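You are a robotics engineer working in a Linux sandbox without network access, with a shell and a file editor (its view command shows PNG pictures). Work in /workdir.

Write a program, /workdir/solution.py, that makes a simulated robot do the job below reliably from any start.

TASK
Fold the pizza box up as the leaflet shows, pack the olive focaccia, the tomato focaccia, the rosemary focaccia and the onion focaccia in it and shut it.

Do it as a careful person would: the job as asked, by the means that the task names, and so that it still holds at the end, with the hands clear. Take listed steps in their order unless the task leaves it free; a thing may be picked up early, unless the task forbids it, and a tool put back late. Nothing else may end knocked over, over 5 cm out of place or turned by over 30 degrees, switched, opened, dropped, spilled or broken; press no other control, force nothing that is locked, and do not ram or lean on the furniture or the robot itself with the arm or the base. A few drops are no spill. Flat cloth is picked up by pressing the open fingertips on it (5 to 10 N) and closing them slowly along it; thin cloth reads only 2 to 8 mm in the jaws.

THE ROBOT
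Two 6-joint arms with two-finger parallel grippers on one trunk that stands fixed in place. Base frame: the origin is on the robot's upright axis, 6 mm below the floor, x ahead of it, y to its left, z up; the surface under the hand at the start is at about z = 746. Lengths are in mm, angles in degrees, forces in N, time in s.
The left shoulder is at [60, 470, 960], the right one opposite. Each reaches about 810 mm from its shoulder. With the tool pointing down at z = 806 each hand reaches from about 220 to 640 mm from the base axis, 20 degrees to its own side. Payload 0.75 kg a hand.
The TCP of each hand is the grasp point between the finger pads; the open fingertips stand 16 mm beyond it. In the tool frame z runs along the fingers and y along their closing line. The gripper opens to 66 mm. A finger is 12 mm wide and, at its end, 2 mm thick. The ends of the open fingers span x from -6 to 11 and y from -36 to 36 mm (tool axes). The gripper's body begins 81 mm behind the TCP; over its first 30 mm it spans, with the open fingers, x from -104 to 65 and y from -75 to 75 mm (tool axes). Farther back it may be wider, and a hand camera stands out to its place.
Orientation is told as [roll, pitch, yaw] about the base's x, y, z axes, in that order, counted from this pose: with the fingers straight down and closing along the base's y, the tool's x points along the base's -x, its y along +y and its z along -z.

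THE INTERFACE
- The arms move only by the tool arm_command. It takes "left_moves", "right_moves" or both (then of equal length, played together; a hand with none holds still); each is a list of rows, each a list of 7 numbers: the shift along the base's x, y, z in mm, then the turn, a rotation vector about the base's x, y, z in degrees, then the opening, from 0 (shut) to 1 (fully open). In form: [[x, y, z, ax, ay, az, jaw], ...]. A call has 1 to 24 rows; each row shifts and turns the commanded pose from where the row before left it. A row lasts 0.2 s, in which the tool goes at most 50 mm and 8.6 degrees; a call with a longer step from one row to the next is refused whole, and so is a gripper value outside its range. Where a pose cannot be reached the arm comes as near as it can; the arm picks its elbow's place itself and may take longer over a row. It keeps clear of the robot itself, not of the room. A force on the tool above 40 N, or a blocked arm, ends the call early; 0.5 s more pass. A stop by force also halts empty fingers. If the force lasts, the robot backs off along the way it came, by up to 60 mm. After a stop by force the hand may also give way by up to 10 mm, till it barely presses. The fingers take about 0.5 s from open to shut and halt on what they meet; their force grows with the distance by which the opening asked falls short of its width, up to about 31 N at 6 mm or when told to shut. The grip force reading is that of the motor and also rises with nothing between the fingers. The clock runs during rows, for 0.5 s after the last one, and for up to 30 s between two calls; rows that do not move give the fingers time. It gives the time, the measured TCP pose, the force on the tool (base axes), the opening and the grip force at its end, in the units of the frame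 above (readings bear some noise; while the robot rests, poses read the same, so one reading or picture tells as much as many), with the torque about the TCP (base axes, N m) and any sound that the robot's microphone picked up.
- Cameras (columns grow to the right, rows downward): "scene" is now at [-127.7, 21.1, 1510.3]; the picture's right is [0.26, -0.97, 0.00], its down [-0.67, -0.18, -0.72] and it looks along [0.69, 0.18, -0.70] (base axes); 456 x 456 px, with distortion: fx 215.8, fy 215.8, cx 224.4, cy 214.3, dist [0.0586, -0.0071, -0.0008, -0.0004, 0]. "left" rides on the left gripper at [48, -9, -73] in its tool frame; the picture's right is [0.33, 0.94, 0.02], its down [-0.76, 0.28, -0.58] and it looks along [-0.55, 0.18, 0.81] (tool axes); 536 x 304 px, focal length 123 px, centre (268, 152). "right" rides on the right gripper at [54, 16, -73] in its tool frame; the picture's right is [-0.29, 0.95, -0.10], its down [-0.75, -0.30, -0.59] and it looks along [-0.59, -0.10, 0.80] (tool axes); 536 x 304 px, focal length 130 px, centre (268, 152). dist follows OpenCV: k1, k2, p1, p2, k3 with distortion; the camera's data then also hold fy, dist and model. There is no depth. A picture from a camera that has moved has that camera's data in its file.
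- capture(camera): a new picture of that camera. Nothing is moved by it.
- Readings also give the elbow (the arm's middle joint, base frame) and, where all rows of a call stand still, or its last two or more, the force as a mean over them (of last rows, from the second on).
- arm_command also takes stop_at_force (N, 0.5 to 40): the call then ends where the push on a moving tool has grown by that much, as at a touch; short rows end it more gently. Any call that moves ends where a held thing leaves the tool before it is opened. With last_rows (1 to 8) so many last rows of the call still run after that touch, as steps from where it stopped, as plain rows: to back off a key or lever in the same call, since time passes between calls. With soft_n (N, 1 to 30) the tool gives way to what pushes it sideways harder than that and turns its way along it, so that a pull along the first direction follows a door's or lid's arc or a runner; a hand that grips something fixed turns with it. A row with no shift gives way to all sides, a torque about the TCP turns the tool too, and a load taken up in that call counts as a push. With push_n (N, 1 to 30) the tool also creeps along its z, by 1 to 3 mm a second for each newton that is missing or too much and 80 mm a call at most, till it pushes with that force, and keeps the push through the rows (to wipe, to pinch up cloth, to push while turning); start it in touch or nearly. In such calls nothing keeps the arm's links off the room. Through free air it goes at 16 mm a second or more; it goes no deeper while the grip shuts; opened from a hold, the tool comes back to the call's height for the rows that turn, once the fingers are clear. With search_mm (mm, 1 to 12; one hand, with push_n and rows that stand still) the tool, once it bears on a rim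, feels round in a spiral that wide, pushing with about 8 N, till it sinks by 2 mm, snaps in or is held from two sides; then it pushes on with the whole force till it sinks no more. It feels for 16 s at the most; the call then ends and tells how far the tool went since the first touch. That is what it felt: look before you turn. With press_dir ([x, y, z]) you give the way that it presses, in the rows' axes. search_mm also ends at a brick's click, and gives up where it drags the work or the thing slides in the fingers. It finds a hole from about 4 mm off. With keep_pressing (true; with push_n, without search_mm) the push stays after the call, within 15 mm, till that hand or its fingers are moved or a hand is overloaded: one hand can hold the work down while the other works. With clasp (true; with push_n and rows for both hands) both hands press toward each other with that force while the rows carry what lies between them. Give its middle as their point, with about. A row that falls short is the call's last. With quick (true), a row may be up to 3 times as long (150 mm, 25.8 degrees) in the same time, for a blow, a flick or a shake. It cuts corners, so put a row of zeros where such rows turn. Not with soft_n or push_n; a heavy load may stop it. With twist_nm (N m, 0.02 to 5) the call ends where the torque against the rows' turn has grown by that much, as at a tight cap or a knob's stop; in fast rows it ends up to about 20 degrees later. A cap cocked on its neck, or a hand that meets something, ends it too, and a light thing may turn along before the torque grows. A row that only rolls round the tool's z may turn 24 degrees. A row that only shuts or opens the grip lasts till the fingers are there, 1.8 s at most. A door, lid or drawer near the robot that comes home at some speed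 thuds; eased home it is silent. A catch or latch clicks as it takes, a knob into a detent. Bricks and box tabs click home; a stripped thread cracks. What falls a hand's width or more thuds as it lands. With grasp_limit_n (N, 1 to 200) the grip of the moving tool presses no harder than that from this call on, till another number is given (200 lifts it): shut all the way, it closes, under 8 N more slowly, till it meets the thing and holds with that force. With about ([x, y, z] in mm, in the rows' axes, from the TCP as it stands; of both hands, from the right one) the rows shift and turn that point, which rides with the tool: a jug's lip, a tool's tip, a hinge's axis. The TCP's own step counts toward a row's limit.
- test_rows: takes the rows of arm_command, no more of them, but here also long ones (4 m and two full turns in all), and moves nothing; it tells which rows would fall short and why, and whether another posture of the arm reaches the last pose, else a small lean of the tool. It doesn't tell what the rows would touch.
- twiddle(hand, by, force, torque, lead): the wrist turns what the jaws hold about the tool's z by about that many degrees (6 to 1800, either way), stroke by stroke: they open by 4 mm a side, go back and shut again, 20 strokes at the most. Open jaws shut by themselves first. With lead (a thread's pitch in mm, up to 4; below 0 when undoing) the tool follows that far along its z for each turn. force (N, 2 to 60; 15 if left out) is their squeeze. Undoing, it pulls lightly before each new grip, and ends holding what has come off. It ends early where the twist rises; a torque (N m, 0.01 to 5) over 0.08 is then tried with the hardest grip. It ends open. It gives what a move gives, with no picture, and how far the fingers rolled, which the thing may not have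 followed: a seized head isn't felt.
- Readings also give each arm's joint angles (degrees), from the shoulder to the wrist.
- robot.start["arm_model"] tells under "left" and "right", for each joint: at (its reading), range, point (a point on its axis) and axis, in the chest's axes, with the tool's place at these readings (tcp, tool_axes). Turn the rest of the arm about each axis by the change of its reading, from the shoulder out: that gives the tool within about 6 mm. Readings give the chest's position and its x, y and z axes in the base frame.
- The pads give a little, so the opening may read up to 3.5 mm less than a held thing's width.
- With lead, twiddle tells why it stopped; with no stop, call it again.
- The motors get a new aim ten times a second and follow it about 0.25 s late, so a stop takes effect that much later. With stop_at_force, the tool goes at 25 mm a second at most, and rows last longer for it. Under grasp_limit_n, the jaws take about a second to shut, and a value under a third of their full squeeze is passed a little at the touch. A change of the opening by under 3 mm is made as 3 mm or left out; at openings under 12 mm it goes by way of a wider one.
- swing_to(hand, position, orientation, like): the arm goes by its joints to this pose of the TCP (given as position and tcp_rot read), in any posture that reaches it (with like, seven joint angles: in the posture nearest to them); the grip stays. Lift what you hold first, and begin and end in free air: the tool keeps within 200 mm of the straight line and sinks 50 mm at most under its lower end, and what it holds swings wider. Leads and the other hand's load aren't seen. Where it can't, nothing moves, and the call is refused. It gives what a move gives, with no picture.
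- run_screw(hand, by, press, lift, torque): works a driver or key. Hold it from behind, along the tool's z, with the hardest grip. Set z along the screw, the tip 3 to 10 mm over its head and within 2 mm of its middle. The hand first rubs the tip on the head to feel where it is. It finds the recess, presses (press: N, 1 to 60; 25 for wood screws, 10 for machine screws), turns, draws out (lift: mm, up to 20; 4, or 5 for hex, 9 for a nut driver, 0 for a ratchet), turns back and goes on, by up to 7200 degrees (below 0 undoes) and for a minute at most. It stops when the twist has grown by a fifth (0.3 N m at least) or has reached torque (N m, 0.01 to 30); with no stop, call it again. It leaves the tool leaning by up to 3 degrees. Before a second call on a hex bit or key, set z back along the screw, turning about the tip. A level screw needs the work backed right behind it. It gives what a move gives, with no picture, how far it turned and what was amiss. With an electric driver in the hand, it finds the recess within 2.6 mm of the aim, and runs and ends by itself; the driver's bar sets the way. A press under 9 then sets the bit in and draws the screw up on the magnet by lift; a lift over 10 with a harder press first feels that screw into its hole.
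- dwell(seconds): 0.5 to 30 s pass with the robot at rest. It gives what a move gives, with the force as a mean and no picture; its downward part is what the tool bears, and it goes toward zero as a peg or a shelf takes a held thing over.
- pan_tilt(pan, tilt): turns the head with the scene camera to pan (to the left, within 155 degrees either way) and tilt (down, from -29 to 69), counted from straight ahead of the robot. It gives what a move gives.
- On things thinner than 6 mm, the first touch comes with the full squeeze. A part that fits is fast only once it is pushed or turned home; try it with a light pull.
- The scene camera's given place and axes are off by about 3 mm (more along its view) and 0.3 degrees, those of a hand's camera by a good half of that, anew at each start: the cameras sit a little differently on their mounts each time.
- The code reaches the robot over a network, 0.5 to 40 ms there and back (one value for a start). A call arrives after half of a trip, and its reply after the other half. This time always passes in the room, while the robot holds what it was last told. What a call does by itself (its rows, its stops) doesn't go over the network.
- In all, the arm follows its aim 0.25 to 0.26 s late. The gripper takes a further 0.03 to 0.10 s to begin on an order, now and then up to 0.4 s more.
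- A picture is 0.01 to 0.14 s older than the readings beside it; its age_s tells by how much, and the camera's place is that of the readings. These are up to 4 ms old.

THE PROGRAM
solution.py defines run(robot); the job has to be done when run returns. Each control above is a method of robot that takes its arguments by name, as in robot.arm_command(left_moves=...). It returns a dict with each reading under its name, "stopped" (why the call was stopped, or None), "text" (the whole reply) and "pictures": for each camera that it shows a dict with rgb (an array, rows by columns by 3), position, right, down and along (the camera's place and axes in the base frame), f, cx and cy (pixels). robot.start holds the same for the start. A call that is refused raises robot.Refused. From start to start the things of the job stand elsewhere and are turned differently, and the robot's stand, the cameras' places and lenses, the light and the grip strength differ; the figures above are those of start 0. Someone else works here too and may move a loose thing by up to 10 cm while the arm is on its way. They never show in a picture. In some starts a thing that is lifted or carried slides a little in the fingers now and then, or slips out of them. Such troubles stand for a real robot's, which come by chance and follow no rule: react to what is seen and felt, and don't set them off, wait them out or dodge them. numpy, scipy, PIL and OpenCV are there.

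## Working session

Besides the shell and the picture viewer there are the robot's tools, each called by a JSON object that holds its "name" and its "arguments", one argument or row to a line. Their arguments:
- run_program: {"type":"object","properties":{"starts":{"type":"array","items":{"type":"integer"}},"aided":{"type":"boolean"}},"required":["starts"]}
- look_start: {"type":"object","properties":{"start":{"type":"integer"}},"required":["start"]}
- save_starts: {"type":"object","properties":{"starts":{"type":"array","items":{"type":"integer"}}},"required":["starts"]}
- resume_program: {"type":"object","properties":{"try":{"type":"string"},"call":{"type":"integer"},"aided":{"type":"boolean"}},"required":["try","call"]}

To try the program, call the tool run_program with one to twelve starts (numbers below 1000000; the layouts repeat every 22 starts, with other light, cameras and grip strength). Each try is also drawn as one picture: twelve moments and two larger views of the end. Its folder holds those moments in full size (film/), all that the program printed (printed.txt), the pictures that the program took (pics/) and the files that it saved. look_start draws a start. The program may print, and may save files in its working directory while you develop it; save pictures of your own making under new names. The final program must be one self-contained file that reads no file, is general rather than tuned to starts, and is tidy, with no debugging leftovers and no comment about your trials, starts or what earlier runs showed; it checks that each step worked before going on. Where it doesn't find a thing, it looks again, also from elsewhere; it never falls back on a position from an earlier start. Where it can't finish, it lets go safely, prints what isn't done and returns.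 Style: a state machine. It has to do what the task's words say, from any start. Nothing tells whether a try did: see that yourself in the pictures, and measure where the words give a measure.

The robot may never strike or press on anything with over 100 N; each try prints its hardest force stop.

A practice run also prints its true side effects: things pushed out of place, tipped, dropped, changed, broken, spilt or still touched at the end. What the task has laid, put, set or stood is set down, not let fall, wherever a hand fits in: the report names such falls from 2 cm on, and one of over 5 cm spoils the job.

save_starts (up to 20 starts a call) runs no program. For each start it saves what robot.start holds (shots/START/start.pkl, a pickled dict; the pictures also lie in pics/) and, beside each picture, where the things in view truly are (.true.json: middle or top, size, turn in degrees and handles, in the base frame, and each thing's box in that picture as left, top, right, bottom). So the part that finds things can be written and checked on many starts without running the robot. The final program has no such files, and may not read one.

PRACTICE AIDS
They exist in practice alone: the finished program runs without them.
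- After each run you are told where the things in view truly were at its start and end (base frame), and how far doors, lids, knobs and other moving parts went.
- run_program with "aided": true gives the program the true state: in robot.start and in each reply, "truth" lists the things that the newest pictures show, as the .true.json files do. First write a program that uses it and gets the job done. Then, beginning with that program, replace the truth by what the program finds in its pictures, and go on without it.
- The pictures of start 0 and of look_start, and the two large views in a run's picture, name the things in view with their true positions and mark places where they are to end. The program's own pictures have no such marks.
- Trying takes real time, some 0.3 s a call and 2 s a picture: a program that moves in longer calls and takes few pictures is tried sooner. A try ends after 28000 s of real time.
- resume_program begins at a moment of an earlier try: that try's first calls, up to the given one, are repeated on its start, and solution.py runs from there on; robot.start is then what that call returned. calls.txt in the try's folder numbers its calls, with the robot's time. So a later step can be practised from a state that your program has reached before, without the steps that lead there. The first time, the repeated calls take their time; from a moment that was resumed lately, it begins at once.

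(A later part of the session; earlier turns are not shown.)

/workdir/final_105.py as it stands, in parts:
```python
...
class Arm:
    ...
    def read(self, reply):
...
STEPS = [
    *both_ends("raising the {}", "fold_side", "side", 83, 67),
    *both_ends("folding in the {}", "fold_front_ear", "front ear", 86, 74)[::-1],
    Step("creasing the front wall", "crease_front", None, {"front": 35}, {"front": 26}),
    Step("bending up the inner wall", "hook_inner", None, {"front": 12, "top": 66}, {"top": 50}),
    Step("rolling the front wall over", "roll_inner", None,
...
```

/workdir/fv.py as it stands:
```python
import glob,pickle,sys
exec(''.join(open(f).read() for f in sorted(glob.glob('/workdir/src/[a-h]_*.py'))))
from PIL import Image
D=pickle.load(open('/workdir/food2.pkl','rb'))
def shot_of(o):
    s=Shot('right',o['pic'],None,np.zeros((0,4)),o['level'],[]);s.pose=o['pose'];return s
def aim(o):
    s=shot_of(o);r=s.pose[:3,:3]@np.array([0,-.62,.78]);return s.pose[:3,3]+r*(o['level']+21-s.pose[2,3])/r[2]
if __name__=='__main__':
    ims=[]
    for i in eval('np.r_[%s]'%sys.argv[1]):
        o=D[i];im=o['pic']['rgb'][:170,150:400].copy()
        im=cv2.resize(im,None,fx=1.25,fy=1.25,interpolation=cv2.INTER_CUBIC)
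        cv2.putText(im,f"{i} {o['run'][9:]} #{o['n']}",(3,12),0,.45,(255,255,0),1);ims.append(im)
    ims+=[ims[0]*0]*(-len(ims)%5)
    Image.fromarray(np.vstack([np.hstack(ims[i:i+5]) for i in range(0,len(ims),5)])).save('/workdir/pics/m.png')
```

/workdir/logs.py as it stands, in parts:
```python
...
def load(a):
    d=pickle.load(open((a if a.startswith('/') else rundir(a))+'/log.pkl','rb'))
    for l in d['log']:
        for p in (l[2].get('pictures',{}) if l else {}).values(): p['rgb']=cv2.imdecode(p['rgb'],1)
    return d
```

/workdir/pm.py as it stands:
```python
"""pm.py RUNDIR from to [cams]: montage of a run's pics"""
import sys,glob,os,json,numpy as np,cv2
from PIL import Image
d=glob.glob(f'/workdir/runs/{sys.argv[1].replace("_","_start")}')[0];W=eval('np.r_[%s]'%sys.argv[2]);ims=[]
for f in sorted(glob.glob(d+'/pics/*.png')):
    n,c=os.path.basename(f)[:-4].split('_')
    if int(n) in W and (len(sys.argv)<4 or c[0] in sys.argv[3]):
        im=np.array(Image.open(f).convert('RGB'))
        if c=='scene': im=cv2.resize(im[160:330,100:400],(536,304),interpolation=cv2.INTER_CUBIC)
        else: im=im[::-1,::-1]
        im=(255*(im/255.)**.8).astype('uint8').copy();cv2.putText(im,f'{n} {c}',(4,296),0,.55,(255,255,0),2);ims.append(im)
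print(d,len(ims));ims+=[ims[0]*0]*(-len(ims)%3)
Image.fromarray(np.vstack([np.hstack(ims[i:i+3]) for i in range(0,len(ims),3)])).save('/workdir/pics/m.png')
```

```bash
cd /workdir && cat src/i_worker.py; grep -n -A12 "def piece_grip\|def slot_pose\|def slot_pitches\|^SLOTS" src/g_strokes.py
```

```text
# ---------------------------------------------------------------- getting about and looking

def attitudes(hand, place):
    """Ways for a tool to point down at a place, and their small costs for being unusual."""
    out = atan2d(*(place - shoulder(hand))[1::-1])
    leans = [(0, 0)] + list(itertools.product((12, 24, 35, 44), (-70, -35, 0, 35, 70)))
    yaw, lean, toward = np.array([(yaw, *lean) for yaw in range(-120, 121, 30) for lean in leans], float).T
    return attitude(out + yaw, lean, out + toward), lean / 8 + abs(yaw) / 60 + abs(toward) / 30


class Worker:
    """Moves the hands through the room and looks at the things in it."""

    def __init__(self, robot):
        self.robot, self.arms = robot, Arms(robot)
        self.mounts = dict.fromkeys(("scene", *SIDE), np.eye(4))
        self.tints = collections.defaultdict(list)
        self.box = Box(frame(p=[380, 120, 745]))
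        self.room = None
        self.busy, self.filled = set(), set()

    def other_arm(self, hand):
        return self.arms[OTHER[hand]].balls()

    def crowding(self, hand, poses, jaw, avoid):
        """How awkward poses are, and how near they come to the room and to some balls."""
        return awkwardness(self.room, hand, poses, jaw) + excess(35 - gap(hull(hand, poses, jaw), avoid))

    def easiest(self, hand, options, poses_for):
        return min(options, key=lambda option: effort(self.room, hand, np.array(poses_for(option))) // 3)

    def route(self, hand, pose, below=0.0):
        """A path to a pose over the tops of the box and the other things, with room for a load below the fingertips."""
        start = self.arms[hand].goal
        way = forward(hand, np.linspace(joints_for(hand, start), joints_for(hand, pose), 11))
        bow = np.sin(np.linspace(0, np.pi, len(way)))[:, None] * [-0.3, SIDE[hand], 0]
        detours = np.array(list(itertools.product(range(0, 260, 20), (0, 60, 120))))
        paths = np.array([frame(p=aside * bow + excess(min(start[2, 3], pose[2, 3]) + lift - way[:, 2:3, 3]) * EZ) @ way
                          for lift, aside in detours])
        balls = hull(hand, paths[:, 1:-1]) - [0, 0, below, 0]
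        near = np.minimum(gap(balls, self.box.balls()), (balls[..., 2] - balls[..., 3]).min(-1) - self.box.pose[2, 3])
        near = np.minimum(near, gap(balls, self.other_arm(hand)) - 15)
        near = np.minimum(near, self.room.gap(balls)) if self.room else near
        costs = (3 * excess(20 - near) + unease(hand, paths[:, 1:-1])).max(1) + detours.sum(1) / 30
        return [*paths[costs.argmin()], pose]

    def travel(self, hand, pose, jaw=None, below=0.0, within=4.0):
        if OTHER[hand] not in self.busy and gap(hull(hand, raised(pose, np.array([[0], [90]]))), self.other_arm(hand)).min() < 50:
            self.park(OTHER[hand])
        self.arms.reach(hand, *self.route(hand, pose, below), within=within, jaw=jaw, push=ZERO)

    def approach(self, hand, pose, jaw):
        """Brings a hand to where its work begins."""
        self.travel(hand, pose, jaw)
        if not self.busy and np.abs(self.glance([hand]).balls() - self.box.balls()).max() > 20:
            raise Trouble("the box has been moved")
        self.busy.add(hand)

    def park(self, *hands):
        poses = {h: frame(attitude(-25 * SIDE[h]), [310, 400 * SIDE[h], self.box.pose[2, 3] + 220]) for h in hands}
        self.arms.play({h: self.arms.steps(h, self.route(h, pose), push=ZERO) for h, pose in poses.items()})

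    def shoot(self, camera):
        picture = self.robot.capture(camera=camera)["pictures"][camera]
        shot = Shot(camera, picture, self.arms.arm.get(camera), self.arms.balls(), self.box.pose[2, 3], self.tints[camera])
        shot.pose = shot.pose @ self.mounts[camera]
        note('shot', shot=shot)
        return shot

    def lookout(self, hand):
        """A pose from which a hand's camera overlooks the box."""
        s, yaw = SIDE[hand], self.box.yaw()
        target = apply(self.box.pose, [-25, 20 + 60 * s, 10])
        poses = [viewing_pose(target, attitude(yaw, lean, yaw - s * toward), distance)
                 for lean in (28, 36, 44, 52) for toward in (60, 80) for distance in (300 + 20 * s, 350)]
        return self.easiest(hand, poses, lambda pose: [pose])

    def varied_views(self, hand, count=9):
        """Poses that show the box to a hand's camera in postures as unlike as can be."""
        poses = []
        for spot in itertools.product((-90, 90), (-130, 50, 230)):
            target = apply(self.box.pose, [*spot, 0])
            out = atan2d(*(target - shoulder(hand))[1::-1])
            poses += [viewing_pose(target, attitude(out + yaw, lean, out + toward), distance) for yaw, lean, toward, distance in
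                      itertools.product(range(-120, 121, 40), (8, 32, 55), (-70, 0, 70), (190, 270))]
        poses = np.array(poses)
        balls, q = hull(hand, poses), joints_for(hand, poses)
        good = ((self.crowding(hand, poses, 1, self.other_arm(hand)) < 9) & (np.abs(q[:, 3:] - [0, 65, 0]) < [95, 47, 130]).all(1)
                & (self.room.gap(balls) > 45) & ((balls[..., 2] - balls[..., 3]).min(-1) > self.box.pose[2, 3] + 55))
        poses, q = poses[good], q[good]
        unlike, chosen = cdist(q, q, "seuclidean"), [0]
        for _ in range(count):
            chosen.append(unlike[chosen].min(0).argmax())
        return poses[sorted(chosen[1:], key=lambda n: q[n, 5])]

    def calibrate(self, scene):
        """Finds the zero errors of the joints and the mounts of the cameras from many views of the flat blank."""
        shots, start = [scene], self.box.pose
        for hand in SIDE:
            for pose in self.varied_views(hand):
                self.travel(hand, pose, below=25, within=20)
                shots.append(self.shoot(hand))
            self.park(hand)

        def model(x):
            errors = dict(zip(SIDE, x[10:].reshape(2, 2, 6)))
            poses = [forward(s.camera, s.q + errors[s.camera][0]) @ s.mount @ nudged(errors[s.camera][1]) for s in shots[1:]]
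            return Box(start @ frame(rz(x[3]), x[:3])), [scene.told @ nudged(x[4:10])] + poses

        spread = np.array([10, 10, 7, 3] + [3, 3, 5, 0.3, 0.3, 0.3] + 2 * ([2] * 6 + [1.7] * 3 + [0.2] * 3))
        x, misses = adjust(model, spread, shots, (22, 14, 8, 5, 3, 2))
        note('calibrated', x=x, misses=misses)
        if np.percentile(np.abs(np.concatenate(misses)), 70) > 0.9:
            raise Trouble("the views of the blank do not agree")
        self.box, self.mounts["scene"] = model(x)[0], nudged(x[4:10])
        for hand, (zero, mount) in zip(SIDE, x[10:].reshape(2, 2, 6)):
            self.arms[hand].zero, self.mounts[hand] = zero, nudged(mount)
            self.arms[hand].goal = forward(hand, self.arms[hand].aim + zero)

    def survey(self):
        """Finds the blank and the things round it and calibrates the arms."""
        self.arms.anchor(*SIDE)
        self.park(*SIDE)
        scene = self.shoot("scene")
        self.box, score = search_table(scene, self.box, range(-180, 180, 4), 400)
        if score < 0.4:
            raise Trouble("the flat blank was not found")
        self.room = Room(scene, self.box)
        self.calibrate(scene)
        self.room = Room(scene, self.box)
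        poses = [piece.pose for piece in self.gather(len(HUES), self.room.search_spots()[:2])]
        self.room.furnish(poses if len(poses) >= len(HUES) else None)

    def in_box(self, place):
        return (np.abs(apply(inverse(self.box.pose), place)[:2]) < [80, 60]).all()

    def pieces_near(self, spot, span):
        """The focaccias that the right camera sees round a spot, which is either in the box or beside it."""
        shot, inside, pieces = self.shoot("right"), self.in_box(spot), []
        for pose in find_pieces(shot, np.r_[spot[:2], self.room.level + (CARD if inside else BOARD) + PIECE[2] / 2], span):
            place, ray = pose[:3, 3], (pose - shot.pose)[:3, 3]
            beside = self.room.inland[cell_of(place)] > -20 and shot.sample(shot.cover(self.box), shot.project(place[None])) < 0.5
            if self.in_box(place) if inside else beside:
                lower = 0 if inside or self.room.board[cell_of(place)] else BOARD
                pieces.append(Piece(frame(p=-lower / ray[2] * ray) @ pose, topping_hue(shot, pose)))
        return pieces

    def hover(self, spot, hands):
        """Takes the camera of the handiest of some hands over a spot; returns that hand."""
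        views = []
        for hand, lean in itertools.product(hands, (-8, -2, 4, 10, 16, 22)):
            out = atan2d(*(spot - shoulder(hand))[1::-1])
            pose = viewing_pose(spot, attitude(out, lean, out), 225)
            views.append((awkwardness(self.room, hand, pose) + lean / 4, hand, pose))
        _, hand, pose = min(views, key=lambda view: view[0])
        self.travel(hand, pose, 1, within=10)
        return hand

    def pieces_under(self, spot):
        self.hover(spot, ["right"])
        return self.pieces_near(spot, 280)

    def gather(self, count, spots):
        """Looks at one spot after another until so many focaccias are found."""
        pieces = []
        for spot in spots:
            pieces += [new for new in self.pieces_under(spot) if all(apart(new.pose, old.pose) > 35 for old in pieces)]
            if len(pieces) >= count:
                break
        return pieces

    def glance(self, hands, doubtful=None):
        """Measures the box from where the cameras are; where they do not tell, it is as expected."""
        shots = [self.shoot(camera) for camera in (*hands, "scene")]
        box, match = measure(self.box, shots, doubtful or {}, 3)
        note('glance', shots=shots, box=box, match=match, doubtful=doubtful or {}, trust=3)
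        return box if match > SURE_MATCH else self.box

    def look(self, doubtful=None, trust=3):
        """Measures the box with the cameras of the free hands, after a close look at a doubtful panel."""
        free, doubtful = [hand for hand in SIDE if hand not in self.busy], doubtful or {}
        for _ in range(2):
            spots = [apply(self.box.place(name), PANELS[name].outline.mean(0)) for name in doubtful]
            shots = [self.shoot(self.hover(spot, free)) for spot in spots[:1]]
            for hand in sorted(free, key=lambda hand: hand not in [shot.camera for shot in shots]):
                self.arms.move(hand, *self.route(hand, self.lookout(hand)), jaw=1, push=ZERO)
            shots += [self.shoot(camera) for camera in (*free, "scene")]
            box, match = measure(self.box, shots, doubtful, trust)
            note('look', shots=shots, box=box, match=match, doubtful=doubtful, trust=trust)
            if match > GOOD_MATCH:
                self.box = box
                return
            self.park(*free)
            self.box = search_table(self.shoot("scene"), self.box, self.box.yaw() + np.arange(-88, 90, 4), 170)[0]
        raise Trouble("the box was not recognised")
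11:SLOTS = ((36, 35), (-38, 35), (36, -34), (-38, -34))
12-
13-
14-def legs(stroke, stops):
15-    """Cuts a stroke at the stops into legs for Arms.follow."""
16-    return [[stroke(t) for t in ((a + b) / 2, b)] for a, b in zip(stops, stops[1:])]
17-
18-
19-def prying_tool(name):
20-    """The left tool's attitude with one pad facing the edge of a side, and that pad."""
21-    out = PANELS[name].out
22-    R = attitude(90, 8, atan2d(-out[1], -out[0]))
23-    return R, pad(np.sign(R[:, 1] @ out))
--
149:def piece_grip(piece, pitch, roll=0.0):
150-    """The fingers are on the long sides of a focaccia, their tips swung by pitch toward its x and by roll toward its y."""
151-    depth = PIECE[2] / 2 - 3.5 - 5 * abs(sind(pitch)) - 25 * abs(sind(roll))
152-    return piece @ tip_at([-pitch / 4, 0, -depth], rx(roll) @ ry(-pitch) @ DOWN)
153-
154-
155:def slot_pose(box, slot):
156-    return box.pose @ frame(rz(90), [*slot, (CARD + PIECE[2]) / 2])
157-
158-
159:def slot_pitches(slot):
160-    """How far the fingers can lean in a slot without touching the front wall."""
161-    return (0, 5, 10, 15) + (21, 27) * (slot[1] > 0)
162-
163-
164-def viewing_pose(target, R, distance):
165-    """The hand's camera sees the target from a distance, clear of the fingers."""
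166-    return tip_at(target, R, np.array([50 - 0.17 * distance, 0, distance - 73]))
```

```bash
cd /workdir && ls runs/105_start135/pics | grep png | sed 's/.png//' | awk -F_ '$1>600 && $1<800' | tr '\n' ' '; echo; for s in 130 134 138 131; do echo == $s; cat runs/105_start$s/printed.txt; done; sed -n 1,60p src/j_skills.py
```

```text
607_left 608_right 609_scene 611_right 612_scene 644_left 647_left 648_scene 659_left 661_left 662_scene 667_right 669_right 671_right 673_right 688_right 690_right 692_right 697_right 709_left 710_right 711_scene 714_left 715_right 716_scene 718_right 720_right 722_right 724_right 726_right 728_right 730_right 732_right 735_right 754_right 757_right 759_right 761_right 763_right 765_right 767_right 769_right 771_right 774_right 790_right 792_right 794_right 796_right 799_right 
== 130
Starting over with raising the near side because the finger slipped off the near side.
Starting over with raising the near side because the finger slipped off the near side.
Starting over with folding in the far wing because the far wing did not fold flat.
Starting over with packing the focaccias because the focaccia is not between the fingers.
The box is folded, holds the four focaccias and is shut.
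== 134
Starting over with raising the near side because the finger slipped off the near side.
Starting over with raising the near side because the finger slipped off the near side.
Starting over with folding in the far wing because the far wing did not fold flat.
Starting over with packing the focaccias because the focaccia is not between the fingers.
The box is folded, holds the four focaccias and is shut.
== 138
Starting over with packing the focaccias because the focaccia is not between the fingers.
The box is folded, holds the four focaccias and is shut.
== 131
Starting over with packing the focaccias because a focaccia is no longer where it was.
The box is folded, holds the four focaccias and is shut.


# ---------------------------------------------------------------- working the card

class Folder(Worker):
    """Holds, shifts, folds, packs and shuts the box."""

    def land(self, hand, pose, jaw, clear=60.0):
        """Comes down on a surface expected at pose; returns the force reading from before the touch."""
        arms, arm = self.arms, self.arms[hand]
        self.approach(hand, raised(pose, clear), jaw)
        arms.reach(hand, raised(pose, 16), speed=18)
        idle, lag, depth = arm.force, min(0, arm.lag()[2]), np.clip(8 / arm.stiffness()[2, 2], 1.8, 3)
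        for drop in [16 + depth] + 5 * [depth + 1]:
            arms.nudge(hand, -drop * EZ, speed=4)
            if lag - arm.lag()[2] > depth:
                note('landed', hand, dz=arm.tip()[2] - apply(pose, TIP)[2])
                return idle
        raise Trouble(f"the {hand} hand found nothing under it")

    def pressing_pose(self, hand, spots, avoid, places=()):
        """The easiest way to put the shut fingertips on one of the spots of the box and to stay there as it goes to places."""
        spots = np.array([[*spot, CARD / 2] for spot in spots])
        walls = self.box.balls()
        walls = walls[walls[:, 2] > self.box.pose[2, 3] + 12]
        options = []
        for rank, spot in enumerate(spots):
            R, costs = attitudes(hand, apply(self.box.pose, spot))
            poses = np.array([tip_at(apply(place, spot), R) for place in (self.box.pose, *places)])
            costs += self.crowding(hand, poses, 0, avoid).max(0) + 2 * excess(14 - gap(hull(hand, poses[0], 0), walls)) + 3 * rank
            options.append((costs.min(), poses[0, costs.argmin()]))
        return min(options, key=lambda option: option[0])[1]

    def propping_pose(self, side, avoid):
        """The easiest way to press the left fingertips on the base so that their flank keeps a side from tipping in."""
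        out = PANELS[side].out
        R, costs = attitudes("left", apply(self.box.pose, 85 * out))
        flanks = apply(frame(self.box.pose[:3, :3].T @ R), FINGERS)
        overhang = np.where(flanks[..., 2] < SIDE_HEIGHT - 2, flanks @ out, 0).max(1)
        poses = tip_at(apply(self.box.pose, (107 - overhang[:, None]) * out + 32 * EY + CARD / 2 * EZ), R)
        costs += 4 * excess(abs(overhang - 30) - 13) + cramp(gap(hull("left", poses)[:, 14:], self.box.balls()))
        return poses[(costs + self.crowding("left", poses, 0, avoid)).argmin()]

    def hold(self, hand, pose, force):
        """Presses the box on the table."""
        arms, idle = self.arms, self.land(hand, pose, 0, 70)
        arms.move(hand, raised(arms[hand].pose, -1), push=-force * EZ)
        arms.bear(hand, -force * EZ, idle)
        note('held', hand)

    def let_go(self, *hands, up=70.0):
        arms = self.arms
        arms.play({h: arms.steps(h, [raised(arms[h].pose, height) for height in (2, up)], push=ZERO, speed=12) for h in hands})
        self.busy -= set(hands)

    def withdraw(self):
        """Takes the load off both hands, opens them and backs them out of the work one after the other."""
        arms = self.arms
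        arms.play({h: arms.steps(h, [arms[h].pose], push=ZERO) for h in SIDE})
        for hand in SIDE:
```

```bash
cd /workdir && python3 pm.py 105_135 690,692,697,718,720,722,724,726,728 r && sed -n 630,690p runs/105_start135/calls.txt | tr '\n' ';'
```

```text
/workdir/runs/105_start135 9
630 1311.1 s arm_command;631 1312.8 s arm_command;632 1315.9 s arm_command;633 1317.1 s dwell;634 1318.9 s arm_command;635 1324.3 s arm_command;636 1326.8 s arm_command;637 1328.6 s arm_command;638 1330.5 s arm_command;639 1331.4 s arm_command;640 1332.1 s arm_command;641 1333.5 s arm_command;642 1335.8 s arm_command;643 1339.5 s arm_command;644 1339.5 s capture;645 1344.0 s arm_command;646 1344.0 s capture;647 1350.5 s arm_command;648 1350.5 s capture;649 1352.9 s arm_command;650 1353.9 s arm_command;651 1354.7 s arm_command;652 1354.7 s capture;653 1356.2 s arm_command;654 1358.0 s arm_command;655 1360.9 s arm_command;656 1362.1 s dwell;657 1363.9 s arm_command;658 1366.7 s arm_command;659 1367.4 s swing_to;660 1368.2 s swing_to;661 1368.9 s arm_command;662 1369.8 s arm_command;663 1373.2 s arm_command;664 1373.2 s capture;665 1373.3 s capture;666 1373.3 s capture;667 1376.9 s arm_command;668 1381.0 s arm_command;669 1381.0 s capture;670 1381.0 s capture;671 1381.1 s capture;672 1387.1 s arm_command;673 1387.2 s capture;674 1391.5 s arm_command;675 1391.5 s capture;676 1395.6 s arm_command;677 1395.6 s capture;678 1399.3 s arm_command;679 1399.3 s capture;680 1403.7 s arm_command;681 1403.7 s capture;682 1407.9 s arm_command;683 1408.0 s capture;684 1412.4 s arm_command;685 1412.4 s capture;686 1417.2 s arm_command;687 1417.3 s capture;688 1419.8 s arm_command;689 1420.5 s arm_command;690 1420.6 s capture;
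```

View /workdir/pics/m.png

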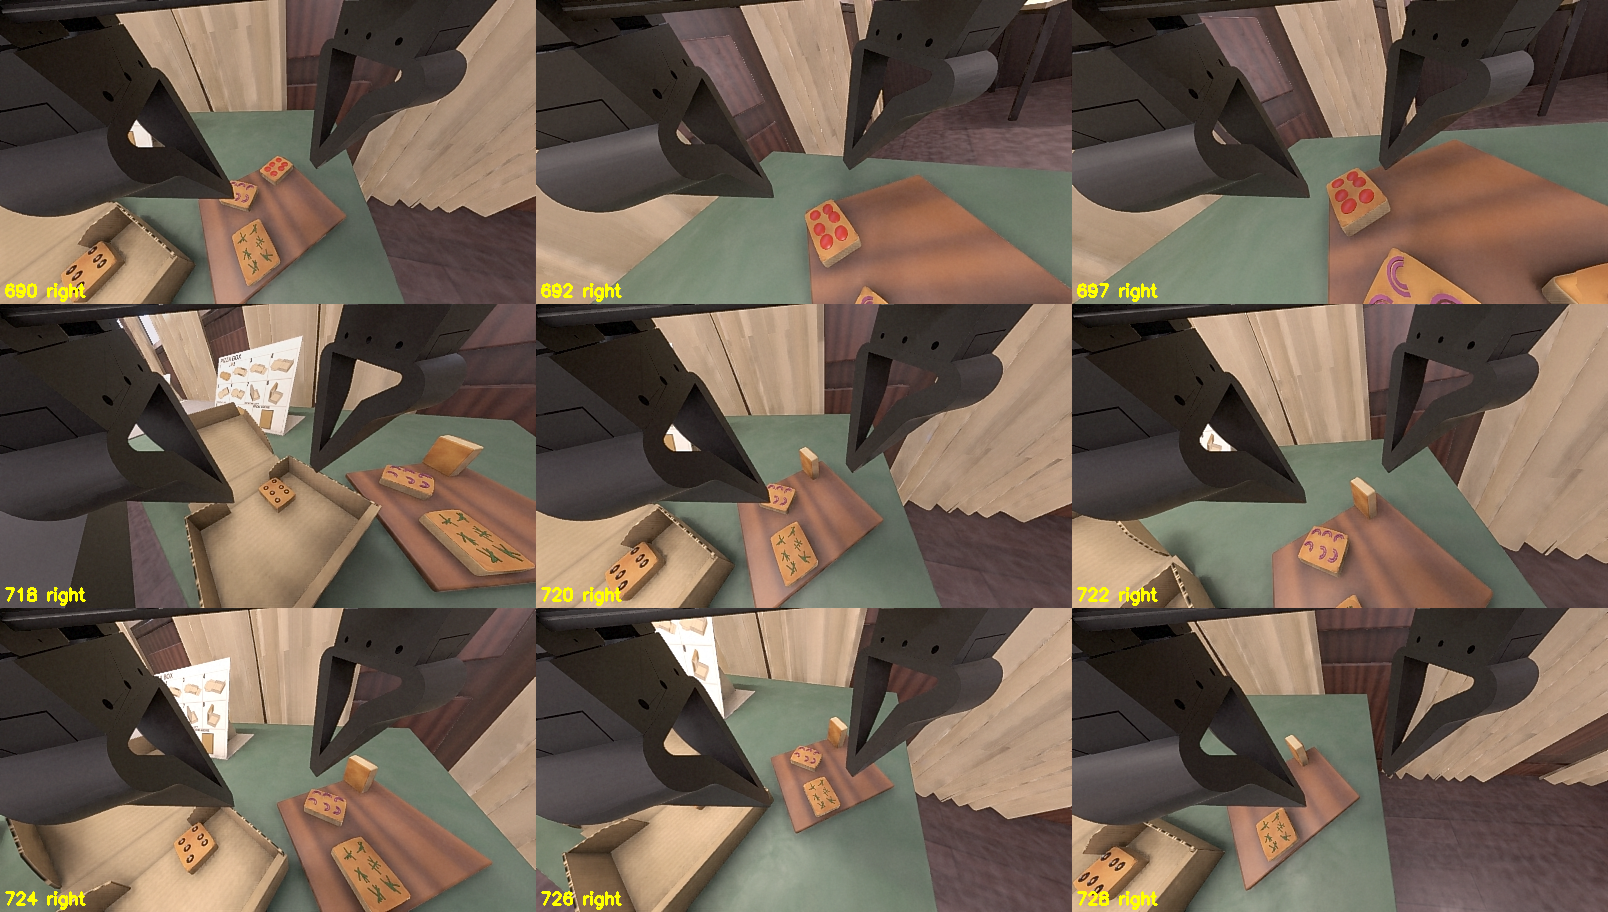

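```bash
cd /workdir && for d in runs/0[89]* runs/10*; do n=$(grep -c -E "not between the fingers|left the tool" $d/printed.txt 2>/dev/null); f=$(grep -c "holds the four" $d/printed.txt 2>/dev/null); echo -n "$(basename $d | sed s/_start/_/):$n/$f "; done; echo; cat src/a_head.py | sed -n 1,105p; cat src/x_dev.py; cat res.py; cat mk.sh mkq.sh
```

```text
080_0:0/0 080_1:0/0 080_2:0/0 080_4:0/0 081_0:0/0 081_1:0/0 081_2:0/0 081_4:0/0 082_22:0/0 082_23:0/1 082_25:0/0 082_27:0/0 082_29:0/0 082_37:0/0 083_44:0/0 083_47:0/0 083_49:0/0 083_51:0/0 083_59:0/1 084_28:0/1 084_31:0/1 084_36:1/1 084_43:1/1 085_30:0/1 085_33:0/1 085_34:0/1 085_66:0/1 086_38:0/1 086_39:0/1 087_66:0/0 088_49:0/0 089_49:0/0 090_32:0/1 090_35:0/1 090_40:0/1 090_41:0/1 090_45:0/1 090_71:0/1 091_32:0/0 092_110:0/1 092_111:2/1 092_112:0/1 092_113:0/1 092_114:2/1 092_115:0/1 092_116:0/1 092_117:0/1 092_118:1/1 092_119:0/1 092_120:0/1 093_111:0/0 094_111:0/0 095_111:0/0 096_114:0/0 097_114:0/0 098_114:0/0 099_118:0/0 100_111:0/0 100_114:0/0 100_220:0/0 100_222:0/0 100_223:0/0 100_225:0/0 100_226:0/0 100_227:0/0 100_228:0/0 100_229:0/0 100_230:0/0 101_110:0/0 101_111:0/1 101_113:0/0 101_114:2/1 101_118:0/1 101_227:0/1 102_110:0/0 103_110:0/0 104_110:0/1 104_113:0/1 104_121:0/1 104_122:0/1 104_123:2/1 104_124:2/1 104_125:0/1 104_126:0/1 105_127:0/1 105_128:0/1 105_129:0/1 105_130:1/1 105_131:0/1 105_132:0/1 105_133:0/1 105_134:1/1 105_135:1/0 105_136:0/1 105_137:0/1 105_138:1/1 
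"""Folds a pizza box from its flat blank, packs four focaccias in it and shuts it."""
import collections
import contextlib
import enum
import functools
import itertools
import re

import cv2
import numpy as np
from scipy.interpolate import interp1d
from scipy.ndimage import distance_transform_edt, map_coordinates
from scipy.optimize import linear_sum_assignment
from scipy.spatial.distance import cdist
from scipy.spatial.transform import Rotation


class Trouble(Exception):
    """A step could not be carried out."""


# ---------------------------------------------------------------- geometry

EX, EY, EZ = np.eye(3)
ZERO = np.zeros(3)


def sind(a):
    return np.sin(np.radians(a))


def cosd(a):
    return np.cos(np.radians(a))


def acosd(c):
    return np.degrees(np.arccos(np.clip(c, -1, 1)))


def atan2d(y, x):
    return np.degrees(np.arctan2(y, x))


def excess(a):
    return np.maximum(a, 0)


def unit(v):
    v = np.asarray(v, float)
    return v / (np.linalg.norm(v, axis=-1, keepdims=True) + 1e-12)


def axis_turn(axis, angle):
    R = np.zeros(np.shape(angle) + (3, 3))
    i, j = (axis + 1) % 3, (axis + 2) % 3
    R[..., axis, axis] = 1
    R[..., i, i] = R[..., j, j] = cosd(angle)
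    R[..., j, i] = sind(angle)
    R[..., i, j] = -R[..., j, i]
    return R


rx, ry, rz = (functools.partial(axis_turn, axis) for axis in range(3))


def turn(vector):
    """Rotation matrix of a rotation vector in degrees."""
    return cv2.Rodrigues(np.radians(np.asarray(vector, float)))[0]


def turn_vector(R):
    return Rotation.from_matrix(R).as_rotvec(degrees=True)


def frame(R=np.eye(3), p=(0, 0, 0)):
    T = np.zeros(np.broadcast_shapes(np.shape(R)[:-2], np.shape(p)[:-1]) + (4, 4))
    T[..., :3, :3], T[..., :3, 3], T[..., 3, 3] = R, p, 1
    return T


def inverse(T):
    return frame(T[:3, :3].T, -T[:3, :3].T @ T[:3, 3])


def apply(T, points):
    """Takes a point or an array of points along with a motion, or a list of points with each of many motions."""
    shift = T[..., :3, 3] if np.ndim(points) == 1 else T[..., None, :3, 3]
    return np.asarray(points, float) @ np.swapaxes(T[..., :3, :3], -1, -2) + shift


def apart(A, B):
    return np.linalg.norm((A - B)[:3, 3])


def about(R, point):
    """The rigid motion that turns by R about a point."""
    return frame(R, np.asarray(point, float) - R @ point)


def blend(A, B, s, point=(0, 0, 0)):
    """The pose a share s of the way from A to B; the given tool point goes straight."""
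    R = turn(s * turn_vector(B[:3, :3] @ A[:3, :3].T)) @ A[:3, :3]
    return frame(R, (1 - s) * apply(A, point) + s * apply(B, point) - R @ point)


def wrap(a, period=360.0):
    return (a + period / 2) % period - period / 2
_furnish=Room.furnish
def _f(self,pieces):
    self.pieces=pieces;_furnish(self,pieces)
Room.furnish=_f
import pickle
np.set_printoptions(precision=0,suppress=True,linewidth=200)
SH={'front wall':'front','wall top':'top','inner wall':'inner','left front ear':'near front ear','right front ear':'far front ear','left side':'near side','right side':'far side','back wall':'back','left back ear':'near back ear','right back ear':'far back ear','lid':'lid','left lid wing':'near wing','right lid wing':'far wing','lid flap':'flap'}
def short(k): return ''.join(w[0] for w in k.split()) if ' ' in k else k
PIV={'front':(0,-81.5),'near side':(-101.5,0),'far side':(101.5,0),'back':(0,81.5)}
class Spy:
    def __init__(s,r):
        s.r=r;s.start=r.start;s.Refused=r.Refused;s.last=r.start;s.truth=[];s.log=[];s.n=0;s.things={};s.angles={};s.pose=None;s.tr(r.start);s.said={}
    def tr(s,o):
        if 'truth' not in o: return
        s.truth=o['truth'];s.angles.update({SH[t['name'][10:]]:t['now'] for t in s.truth if 'now' in t})
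        T={t['name']:t for t in s.truth};s.things.update(T)
        if 'pizza box' not in T: return
        b=T['pizza box'];A=[(0,0)];B=[b['centre'][:2]];s.tilt=b['tilt']
        for n,t in T.items():
            k=SH.get(n[10:])
            if k in PIV: A.append(PIV[k]);B.append(t['pivot'][:2])
        A=np.array(A);B=np.array(B);a=A-A.mean(0);c=B-B.mean(0)
        s.yaw=y=atan2d((a[:,0]*c[:,1]-a[:,1]*c[:,0]).sum(),(a*c).sum()) if len(A)>2 else b['yaw']
        s.pose=frame(rz(y),[*(B.mean(0)-rz(y)[:2,:2]@A.mean(0)),b['centre'][2]-.3])
        if 'pizza box lid' in T and 'pizza box back wall' not in T:
            p=apply(inverse(s.pose),T['pizza box lid']['pivot']);s.angles['back']=atan2d(p[2],p[1]-81.5)
            p=apply(inverse(s.pose),T['pizza box lid']['centre']);l=s.angles['lid'];s.angles['back']=atan2d(p[2],p[1]-81.5)-atan2d(76.4*sind(l),48.2+76.4*cosd(l))
    def __getattr__(s,n):
        def f(**kw):
            o=getattr(s.r,n)(**kw);s.n+=1
            if 'left_position' in o: s.last=o
            s.tr(o)
            for k,v in o.items():
                if not any(w in k for w in('left_','right_','chest','head','allow','truth','pictures','text','taken','so far')) and k not in('t','stopped'): say(f'   !! {s.n} {k} {v}')
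            s.log.append((n,kw,{k:v for k,v in o.items() if k!='text'},s.last,s.pose,dict(s.angles)));return o
        return f
    def state(s):
        ch={k:v for k,v in s.angles.items() if abs(v-s.said.get(k,0))>=1};s.said.update(ch)
        return (f"{s.pose[:2,3]}y{s.yaw:.0f}"+(f" tilt{s.tilt:.0f} " if s.tilt>.5 else ' ') if s.pose is not None else '')+' '.join(f'{short(k)}={v:.0f}' for k,v in sorted(ch.items()))
LOUD=[0];QUIET=[0];PEEK=[0];AID=[0];DETAIL=[];LOOKS=[];SHOTS={};OFF=[np.eye(4)]
def say(t,loud=0):
    t=' '.join(t.replace('. ',' ').replace('.]',']').split()).replace('[ ','[');DETAIL.append(t)
    if loud or LOUD[0]: print(t)
def food(): return {n[:2]:(OFF[0]@frame(rz(t['yaw']),t['centre']),t) for n,t in S.things.items() if n.endswith('focaccia') and 'goal' not in n}
def note(tag,h=None,peek=0,**k):
    t=''
    if peek and PEEK[0]: S.capture(camera=OTHER[h]);S.capture(camera='scene') if PEEK[0]>1 else 0
    if tag is not None and not isinstance(tag,str): tag=str(tag)
    if tag=='shot': k['shot'].n=S.n;SHOTS[S.n]=dict(pose=k['shot'].pose,robot=J.arms.balls(),food=food(),level=J.box.pose[2,3]);return
    if tag=='calibrated':
        x=k['x'];B=J.box.pose@frame(rz(x[3]),x[:3])
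        if S.pose is not None: OFF[0]=B@inverse(S.pose);t=f'off{B[:3,3]-S.pose[:3,3]}'
        say(f"#{S.n} CAL {t} L{x[10:16]} R{x[22:28]} {np.percentile(np.abs(np.concatenate(k['misses'])),70):.2f}",1);return
    if tag=='mark':
        A.wait(.5);mark()
        if J.number>=LAST[0]: raise Halt
        return
    if tag=='did': S.said.update(dict.fromkeys(STEPS[J.number].result,999));tag=f'DID {J.number} {STEPS[J.number].skill}'
    if tag in('look','glance'):
        true=Box(OFF[0]@S.pose,S.angles) if S.pose is not None else None
        LOOKS.append(dict(n=[s.n for s in k['shots']],expect=(J.box.pose,J.box.angle),true=true and (true.pose,true.angle),tilt=getattr(S,'tilt',0),busy=set(J.busy),step=J.number,tag=tag,doubtful=k['doubtful'],trust=k['trust'],est=(k['box'].pose,k['box'].angle)))
        B=k['box'];t=f"#{S.n} {tag} m{k['match']:.2f} "
        if true:
            E=inverse(true.pose)@B.pose;t+=f"e{E[:2,3]}{atan2d(E[1,0],E[0,0]):.1f} "+' '.join(f'{short(n)}={B.angle[n]:.0f}/{true.angle[n]:.0f}' for n in PANELS if abs(B.angle[n]-true.angle[n])>6 and true.angle[n]>-5)
            if AID[0]: true.pose[2,3]=J.box.pose[2,3];B.pose,B.angle=true.pose,true.angle
        else: t+=f"{B.pose[:2,3]}{B.yaw():.0f} "+' '.join(f'{short(n)}={B.angle[n]:.0f}' for n in [*k['doubtful'],*B.springy()])
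        say(t)
        return
    if tag=='piece':
        P=k.pop('piece');N,(F,_)=min(food().items() or [('?',(P,0))],key=lambda f:apart(f[1][0],P));D=inverse(F)@P;t=f'{N} err{D[:3,3]} {wrap(atan2d(D[1,0],D[0,0]),180):.0f}'
    if k.pop('food',0):
        for n,(F,tr) in food().items():
            D=inverse(J.box.pose)@F
            if abs(D[1,3])<120: t+=f" {n}{D[:3,3]}{wrap(atan2d(D[1,0],D[0,0])-90,180):.0f}"+(f"t{tr['tilt']}" if tr['tilt'] else '')
    if h:
        a=J.arms[h];B=inverse(J.box.pose);t+=f'{h[0]}{apply(B,a.tip())} off{apply(B,a.tip())-apply(B@a.goal,TIP)} F{B[:3,:3]@a.force} w{a.width:.0f}'
    t+=''.join(f' {a}={np.round(b,1)}' for a,b in k.items())
    say(f'#{S.n} {tag} {t} {S.state()}',tag[:2].isupper() and tag not in('GRASP','SET') and (not QUIET[0] or tag[:3]=='TRO'))
MARKS={}
def mark():
    MARKS[S.n]=pickle.dumps(dict(arms={h:A[h].__dict__ for h in SIDE},box=(J.box.pose,J.box.angle),off=OFF[0],angles=S.angles,things=S.things,pose=S.pose,
        job={k:v for k,v in J.__dict__.items() if k not in('robot','arms','box','room','planner')},room={k:v for k,v in J.room.__dict__.items() if k not in('distance',)}))
RESUME=None
def run(robot):
    global S,A,J
    import zlib,base64
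    S=Spy(robot);J=Job(S);A=J.arms
    if RESUME:
        m=pickle.loads(zlib.decompress(base64.b85decode(RESUME[1])));S.n=RESUME[0];S.log=[None]*S.n
        for h in SIDE: A[h].__dict__.update(m['arms'][h])
        J.box=Box(*m['box']);OFF[0]=m['off'];S.angles=m['angles'];S.said=dict(S.angles);S.things=m['things'];S.pose=m['pose'];J.__dict__.update(m['job'])
        J.room=Room.__new__(Room);J.room.__dict__.update(m['room']);J.room.furnish(J.room.pieces)
    try: trial()
    except Trouble as e: S.capture(camera='scene');note('TROUBLE '+str(e)[:90])
    finally:
        if QUIET[0]: print([l for l in DETAIL if ' DID ' in l or ' CAL ' in l][-1:])
        for l in S.log:
            for p in (l[2].get('pictures',{}) if l else {}).values(): p['rgb']=cv2.imencode('.png',p['rgb'])[1]
        pickle.dump(dict(log=S.log,looks=LOOKS,shots=SHOTS,marks={n:zlib.compress(m) for n,m in MARKS.items()}),open('log.pkl','wb'));open('detail.txt','w').write('\n'.join(DETAIL)+'\n')
class Halt(Exception): pass
LAST=[99]
def steps(last=99):
    LAST[0]=last
    if J.room: J.planner=Planner(J.room)
    try: J.run(State.PLACE if J.room else State.SURVEY)
    except Halt: pass
"""res.py RUN N: appends the saved state at call N of a run to solution.py"""
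import logs,sys,pickle,base64
m=pickle.load(open(logs.rundir(sys.argv[1])+'/log.pkl','rb'))['marks'];n=int(sys.argv[2])
if n not in m: sys.exit(f'marks: {list(m)}')
open('/workdir/solution.py','a').write(f'\nRESUME=({n},{base64.b85encode(m[n])!r})\n')
#!/bin/bash
cd /workdir; cat src/[a-x]_*.py - > solution.py; python3 -m py_compile solution.py
#!/bin/bash
./mk.sh <<'E'

def trial():
    global TRIES
    TRIES=4;QUIET[0]=1;steps()
E
```

```bash
cd /workdir && cat fe.py | head -50; cat logs.py; cat fl.py; grep -n -A7 "^def attitude\|^def tip_at\|^def raised\|^def drawn_back\|^def awkwardness\|^def unease\|^def effort" src/*.py | cut -d- -f3- | grep -v '^$'; python3 - <<'E'
import pickle,zlib,glob
import sys
exec(open('/workdir/final_105.py').read())
for d in sorted(glob.glob('/workdir/runs/104_*')):
    m=pickle.load(open(d+'/log.pkl','rb'))['marks']
    print(d[-3:],[(n,STEPS[pickle.loads(zlib.decompress(v))['job']['number']].skill) for n,v in m.items()][-5:])
E
```

```text
from fv import *
np.set_printoptions(precision=3,suppress=True,linewidth=200)
wrap=lambda a,p=180:(a+p/2)%p-p/2
def evaluate(find,verbose=0):
    tp=[];fp=[];err=[];miss=[]
    for i,o in enumerate(D):
        s=shot_of(o);c=aim(o)
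        if o['box'] and np.abs(apply(inverse(o['box'][0]),c)[:2]).max()<130: c[2]=o['level']+12
        else: c[2]=o['level']+21
        found=find(s,c,300);used=set()
        for k,f in o['food'].items():
            cor=s.project(apply(f,patch((62,48),8))+10*EZ);r=f[:3,3]-s.pose[:3,3]
            vis=s.inside(cor).all() and s.sample(s.red,cor).mean()>0 and (s.sample(cv2.blur(s.rgb[...,0],(7,7)),cor)>60).all() and np.abs(f[:2,3]-c[:2]).max()<115 and abs(f[2,3]-c[2])<6 and np.hypot(*r[:2])<-r[2]*1.1
            m=[j for j,(sc,p) in enumerate(found) if np.linalg.norm(p[:2,3]-f[:2,3])<(12 if vis else 35)];used|=set(m)
            if vis and m:
                sc,p=found[m[0]];E=inverse(f)@p;tp.append((sc,i,k));err.append((E[0,3],E[1,3],wrap(atan2d(E[1,0],E[0,0]),180),*(p[:2,3]-f[:2,3]),i))
            elif vis: miss.append((i,k))
        fp+=[(sc,i) for j,(sc,p) in enumerate(found) if j not in used]
    err=np.array(err);r=lambda l:[(round(float(a[0]),3),*a[1:]) for a in l]
    print('n',len(tp),'miss',miss,'\n tp',r(sorted(tp)[:6]),'\n fp',r(sorted(fp)[::-1][:6]),'\n err',np.percentile(np.abs(err[:,:3]),[50,90,100],axis=0).T.round(1).tolist(),[int(e[5]) for e in err if abs(e[2])>7])
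    return err
if __name__=='__main__': evaluate(find_pieces)
def show(find,idx):
    ims=[]
    for i in idx:
        o=D[i];s=shot_of(o);c=aim(o)
        c[2]=o['level']+(12 if o['box'] and np.abs(apply(inverse(o['box'][0]),c)[:2]).max()<130 else 21)
        uv=s.project(patch((300,300),1)+c+10*EZ);top=np.stack([s.sample(ch,uv) for ch in cv2.split(s.rgb)],-1).astype('uint8').copy()
        px=lambda P:np.int32((P[...,1::-1]-c[1::-1]+150)*16)
        for sc,p in find(s,c,300)[:5]:
            cv2.polylines(top,[px(apply(p,np.array([(1,1,0),(1,-1,0),(-1,-1,0),(-1,1,0)])*PIECE/2))],1,(0,255,255),1,shift=4);cv2.putText(top,f'{sc:.3f}',tuple(int(v) for v in px(p[:3,3])//16-[20,30]),0,.4,(255,255,255))
        for f in o['food'].values(): cv2.circle(top,tuple(int(v) for v in px(f[:3,3])//16),2,(0,0,255),-1)
        cv2.putText(top,str(i),(3,12),0,.45,(255,255,0));ims.append(top)
    ims+=[ims[0]*0]*(-len(ims)%5)
    Image.fromarray(np.vstack([np.hstack(ims[i:i+5]) for i in range(0,len(ims),5)])).save('/workdir/pics/m.png')
import glob,pickle,cv2
def rundir(a): return sorted(glob.glob('/workdir/runs/*'))[-1] if a=='-' else sorted(glob.glob('/workdir/runs/'+(a.replace('_','_start') if '_' in a else a+'*')))[-1]
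def load(a):
    d=pickle.load(open((a if a.startswith('/') else rundir(a))+'/log.pkl','rb'))
    for l in d['log']:
        for p in (l[2].get('pictures',{}) if l else {}).values(): p['rgb']=cv2.imdecode(p['rgb'],1)
    return d
"""fl.py RUN n1 n2..: top views with detections"""
import glob,sys,logs
exec(''.join(open(f).read() for f in sorted(glob.glob('/workdir/src/[a-h]_*.py'))).replace("found.append(near[fit(near).argmax()])","found.append(near[fit(near).argmax()]);SC.append(scores.max())").replace("> 0.035","> 0.015"))
from PIL import Image
SC=[]
L=logs.load(sys.argv[1]);ims=[]
for n in map(int,sys.argv[2:]):
    o=L['shots'][n];pic=L['log'][n-1][2]['pictures']['right']
    s=Shot('right',pic,None,np.zeros((0,4)),o['level'],[]);s.pose=o['pose']
    r=s.pose[:3,:3]@np.array([0,-.3,.95]);c=s.pose[:3,3]+r*(o['level']+21-s.pose[2,3])/r[2]
    SC.clear();F=find_pieces(s,c,300)
    uv=s.project(patch((303,303),1)+c+10*EZ);top=np.stack([s.sample(ch,uv) for ch in cv2.split(s.rgb)],-1).astype('uint8').copy()
    px=lambda P:np.int32((P[...,1::-1]-c[1::-1]+151)*16)
    for sc,p in zip(SC,F):
        cv2.polylines(top,[px(apply(p,CORNERS*PIECE/2))],1,(0,255,255),1,shift=4);cv2.putText(top,f'{sc:.3f}',tuple(int(v) for v in px(p[:3,3])//16-[20,35]),0,.4,(255,255,255))
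    for f,t in o['food'].values(): cv2.circle(top,tuple(int(v) for v in px(f[:3,3])//16),2,(0,0,255),-1)
    print(n,np.round(SC,3),s.exposure,{k:v[1]['size'] for k,v in o['food'].items()})
    ims.append(np.hstack([pic['rgb'],top]))
ims+=[ims[0]*0]*(-len(ims)%2)
Image.fromarray(np.vstack([np.hstack(ims[i:i+2]) for i in range(0,len(ims),2)])).save('pics/m.png')
src/b_kin.py:54:def attitude(yaw, lean=0.0, toward=0.0):
    """Tool turned by yaw about the upright, its tips then swung by lean toward an azimuth."""
    return rz(toward) @ ry(-lean) @ rz(yaw - toward) @ DOWN
src/b_kin.py:59:def tip_at(place, R, point=TIP):
    """TCP pose that puts a tool point at a place."""
    return frame(R, np.asarray(place, float) - R @ point)
def pad(side, jaw=1.0):
    """Tool point at the end of one finger's pad."""
    return TIP + [0, side * jaw * OPENING / 2, 0]
src/b_kin.py:69:def raised(T, height):
    return frame(p=height * EZ) @ T
src/b_kin.py:73:def drawn_back(T, distance):
    return T @ frame(p=-distance * EZ)
def hull(hand, T, jaw=1.0):
    """Balls (x, y, z, radius) that cover the hand and the forearm."""
    w = jaw * OPENING / 2
    finger = [(0, 2, 12, 6), (0, 4, 0, 10), (9, 7, -18, 11), (-9, 7, -18, 11), (15, 11, -40, 14), (-15, 11, -40, 14), (0, 11, -60, 18)]
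src/b_kin.py:101:def unease(hand, T, jaw=1.0):
    """How awkward a pose is for an arm: 0 when it is comfortable and clear of the robot's body."""
    x, y, z, r = np.moveaxis(hull(hand, T, jaw)[..., :-6, :], -1, 0)
    sx, sy, sz = shoulder(hand)
    slab, pedestal = np.maximum(x - BODY_FRONT, z - BODY_TOP), np.maximum(np.hypot(x - sx, y - sy) - 68, z - sz - 55)
    body = (np.minimum(slab, pedestal) - r).min(-1)
    stretch = np.linalg.norm(wrist(hand, T), axis=-1)
    return excess(stretch - 530) / 4 + excess(195 - stretch) / 2 + 1.5 * excess(12 - joint_margin(hand, T)) + 2 * excess(18 - body)
src/h_plan.py:75:def awkwardness(room, hand, T, jaw=1.0):
    return unease(hand, T, jaw) + cramp(room.gap(hull(hand, T, jaw)) + 6)
src/h_plan.py:79:def effort(room, hand, T, jaw=1.0):
    """How awkward it is to pass through a row of poses without a joint running out of turn."""
    return awkwardness(room, hand, T, jaw).max(-1) + excess(np.ptp(joints_for(hand, T), axis=-2).max(-1) - 215) / 2
def lid_cramp(place, T):
    """How near the lid comes to the left forearm when that hand, at pose T, has tipped up the box at a place."""
    elbow, end = np.moveaxis(hull("left", T)[..., [-6, -7], :3], -2, 0)
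src/i_worker.py:5:def attitudes(hand, place):
    """Ways for a tool to point down at a place, and their small costs for being unusual."""
    out = atan2d(*(place - shoulder(hand))[1::-1])
    leans = [(0, 0)] + list(itertools.product((12, 24, 35, 44), (-70, -35, 0, 35, 70)))
    yaw, lean, toward = np.array([(yaw, *lean) for yaw in range(-120, 121, 30) for lean in leans], float).T
    return attitude(out + yaw, lean, out + toward), lean / 8 + abs(yaw) / 60 + abs(toward) / 30
110 [(625, 'pack'), (648, 'pack'), (669, 'pack'), (767, 'shut_lid'), (784, 'shut_lid')]
113 [(530, 'fold_wing'), (561, 'fold_flap'), (576, 'pack'), (689, 'shut_lid'), (707, 'shut_lid')]
121 [(431, 'fold_wing'), (458, 'fold_wing'), (489, 'fold_flap'), (504, 'pack'), (615, 'shut_lid')]
122 [(446, 'fold_wing'), (482, 'fold_wing'), (517, 'fold_flap'), (532, 'pack'), (628, 'shut_lid')]
123 [(595, 'fold_wing'), (613, 'fold_wing'), (651, 'fold_flap'), (666, 'pack'), (761, 'shut_lid')]
124 [(494, 'fold_wing'), (527, 'fold_flap'), (541, 'pack'), (651, 'pack'), (682, 'shut_lid')]
125 [(652, 'fold_flap'), (668, 'pack'), (733, 'pack'), (786, 'shut_lid'), (804, 'shut_lid')]
126 [(445, 'fold_wing'), (473, 'fold_flap'), (487, 'pack'), (505, 'pack'), (610, 'shut_lid')]
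```

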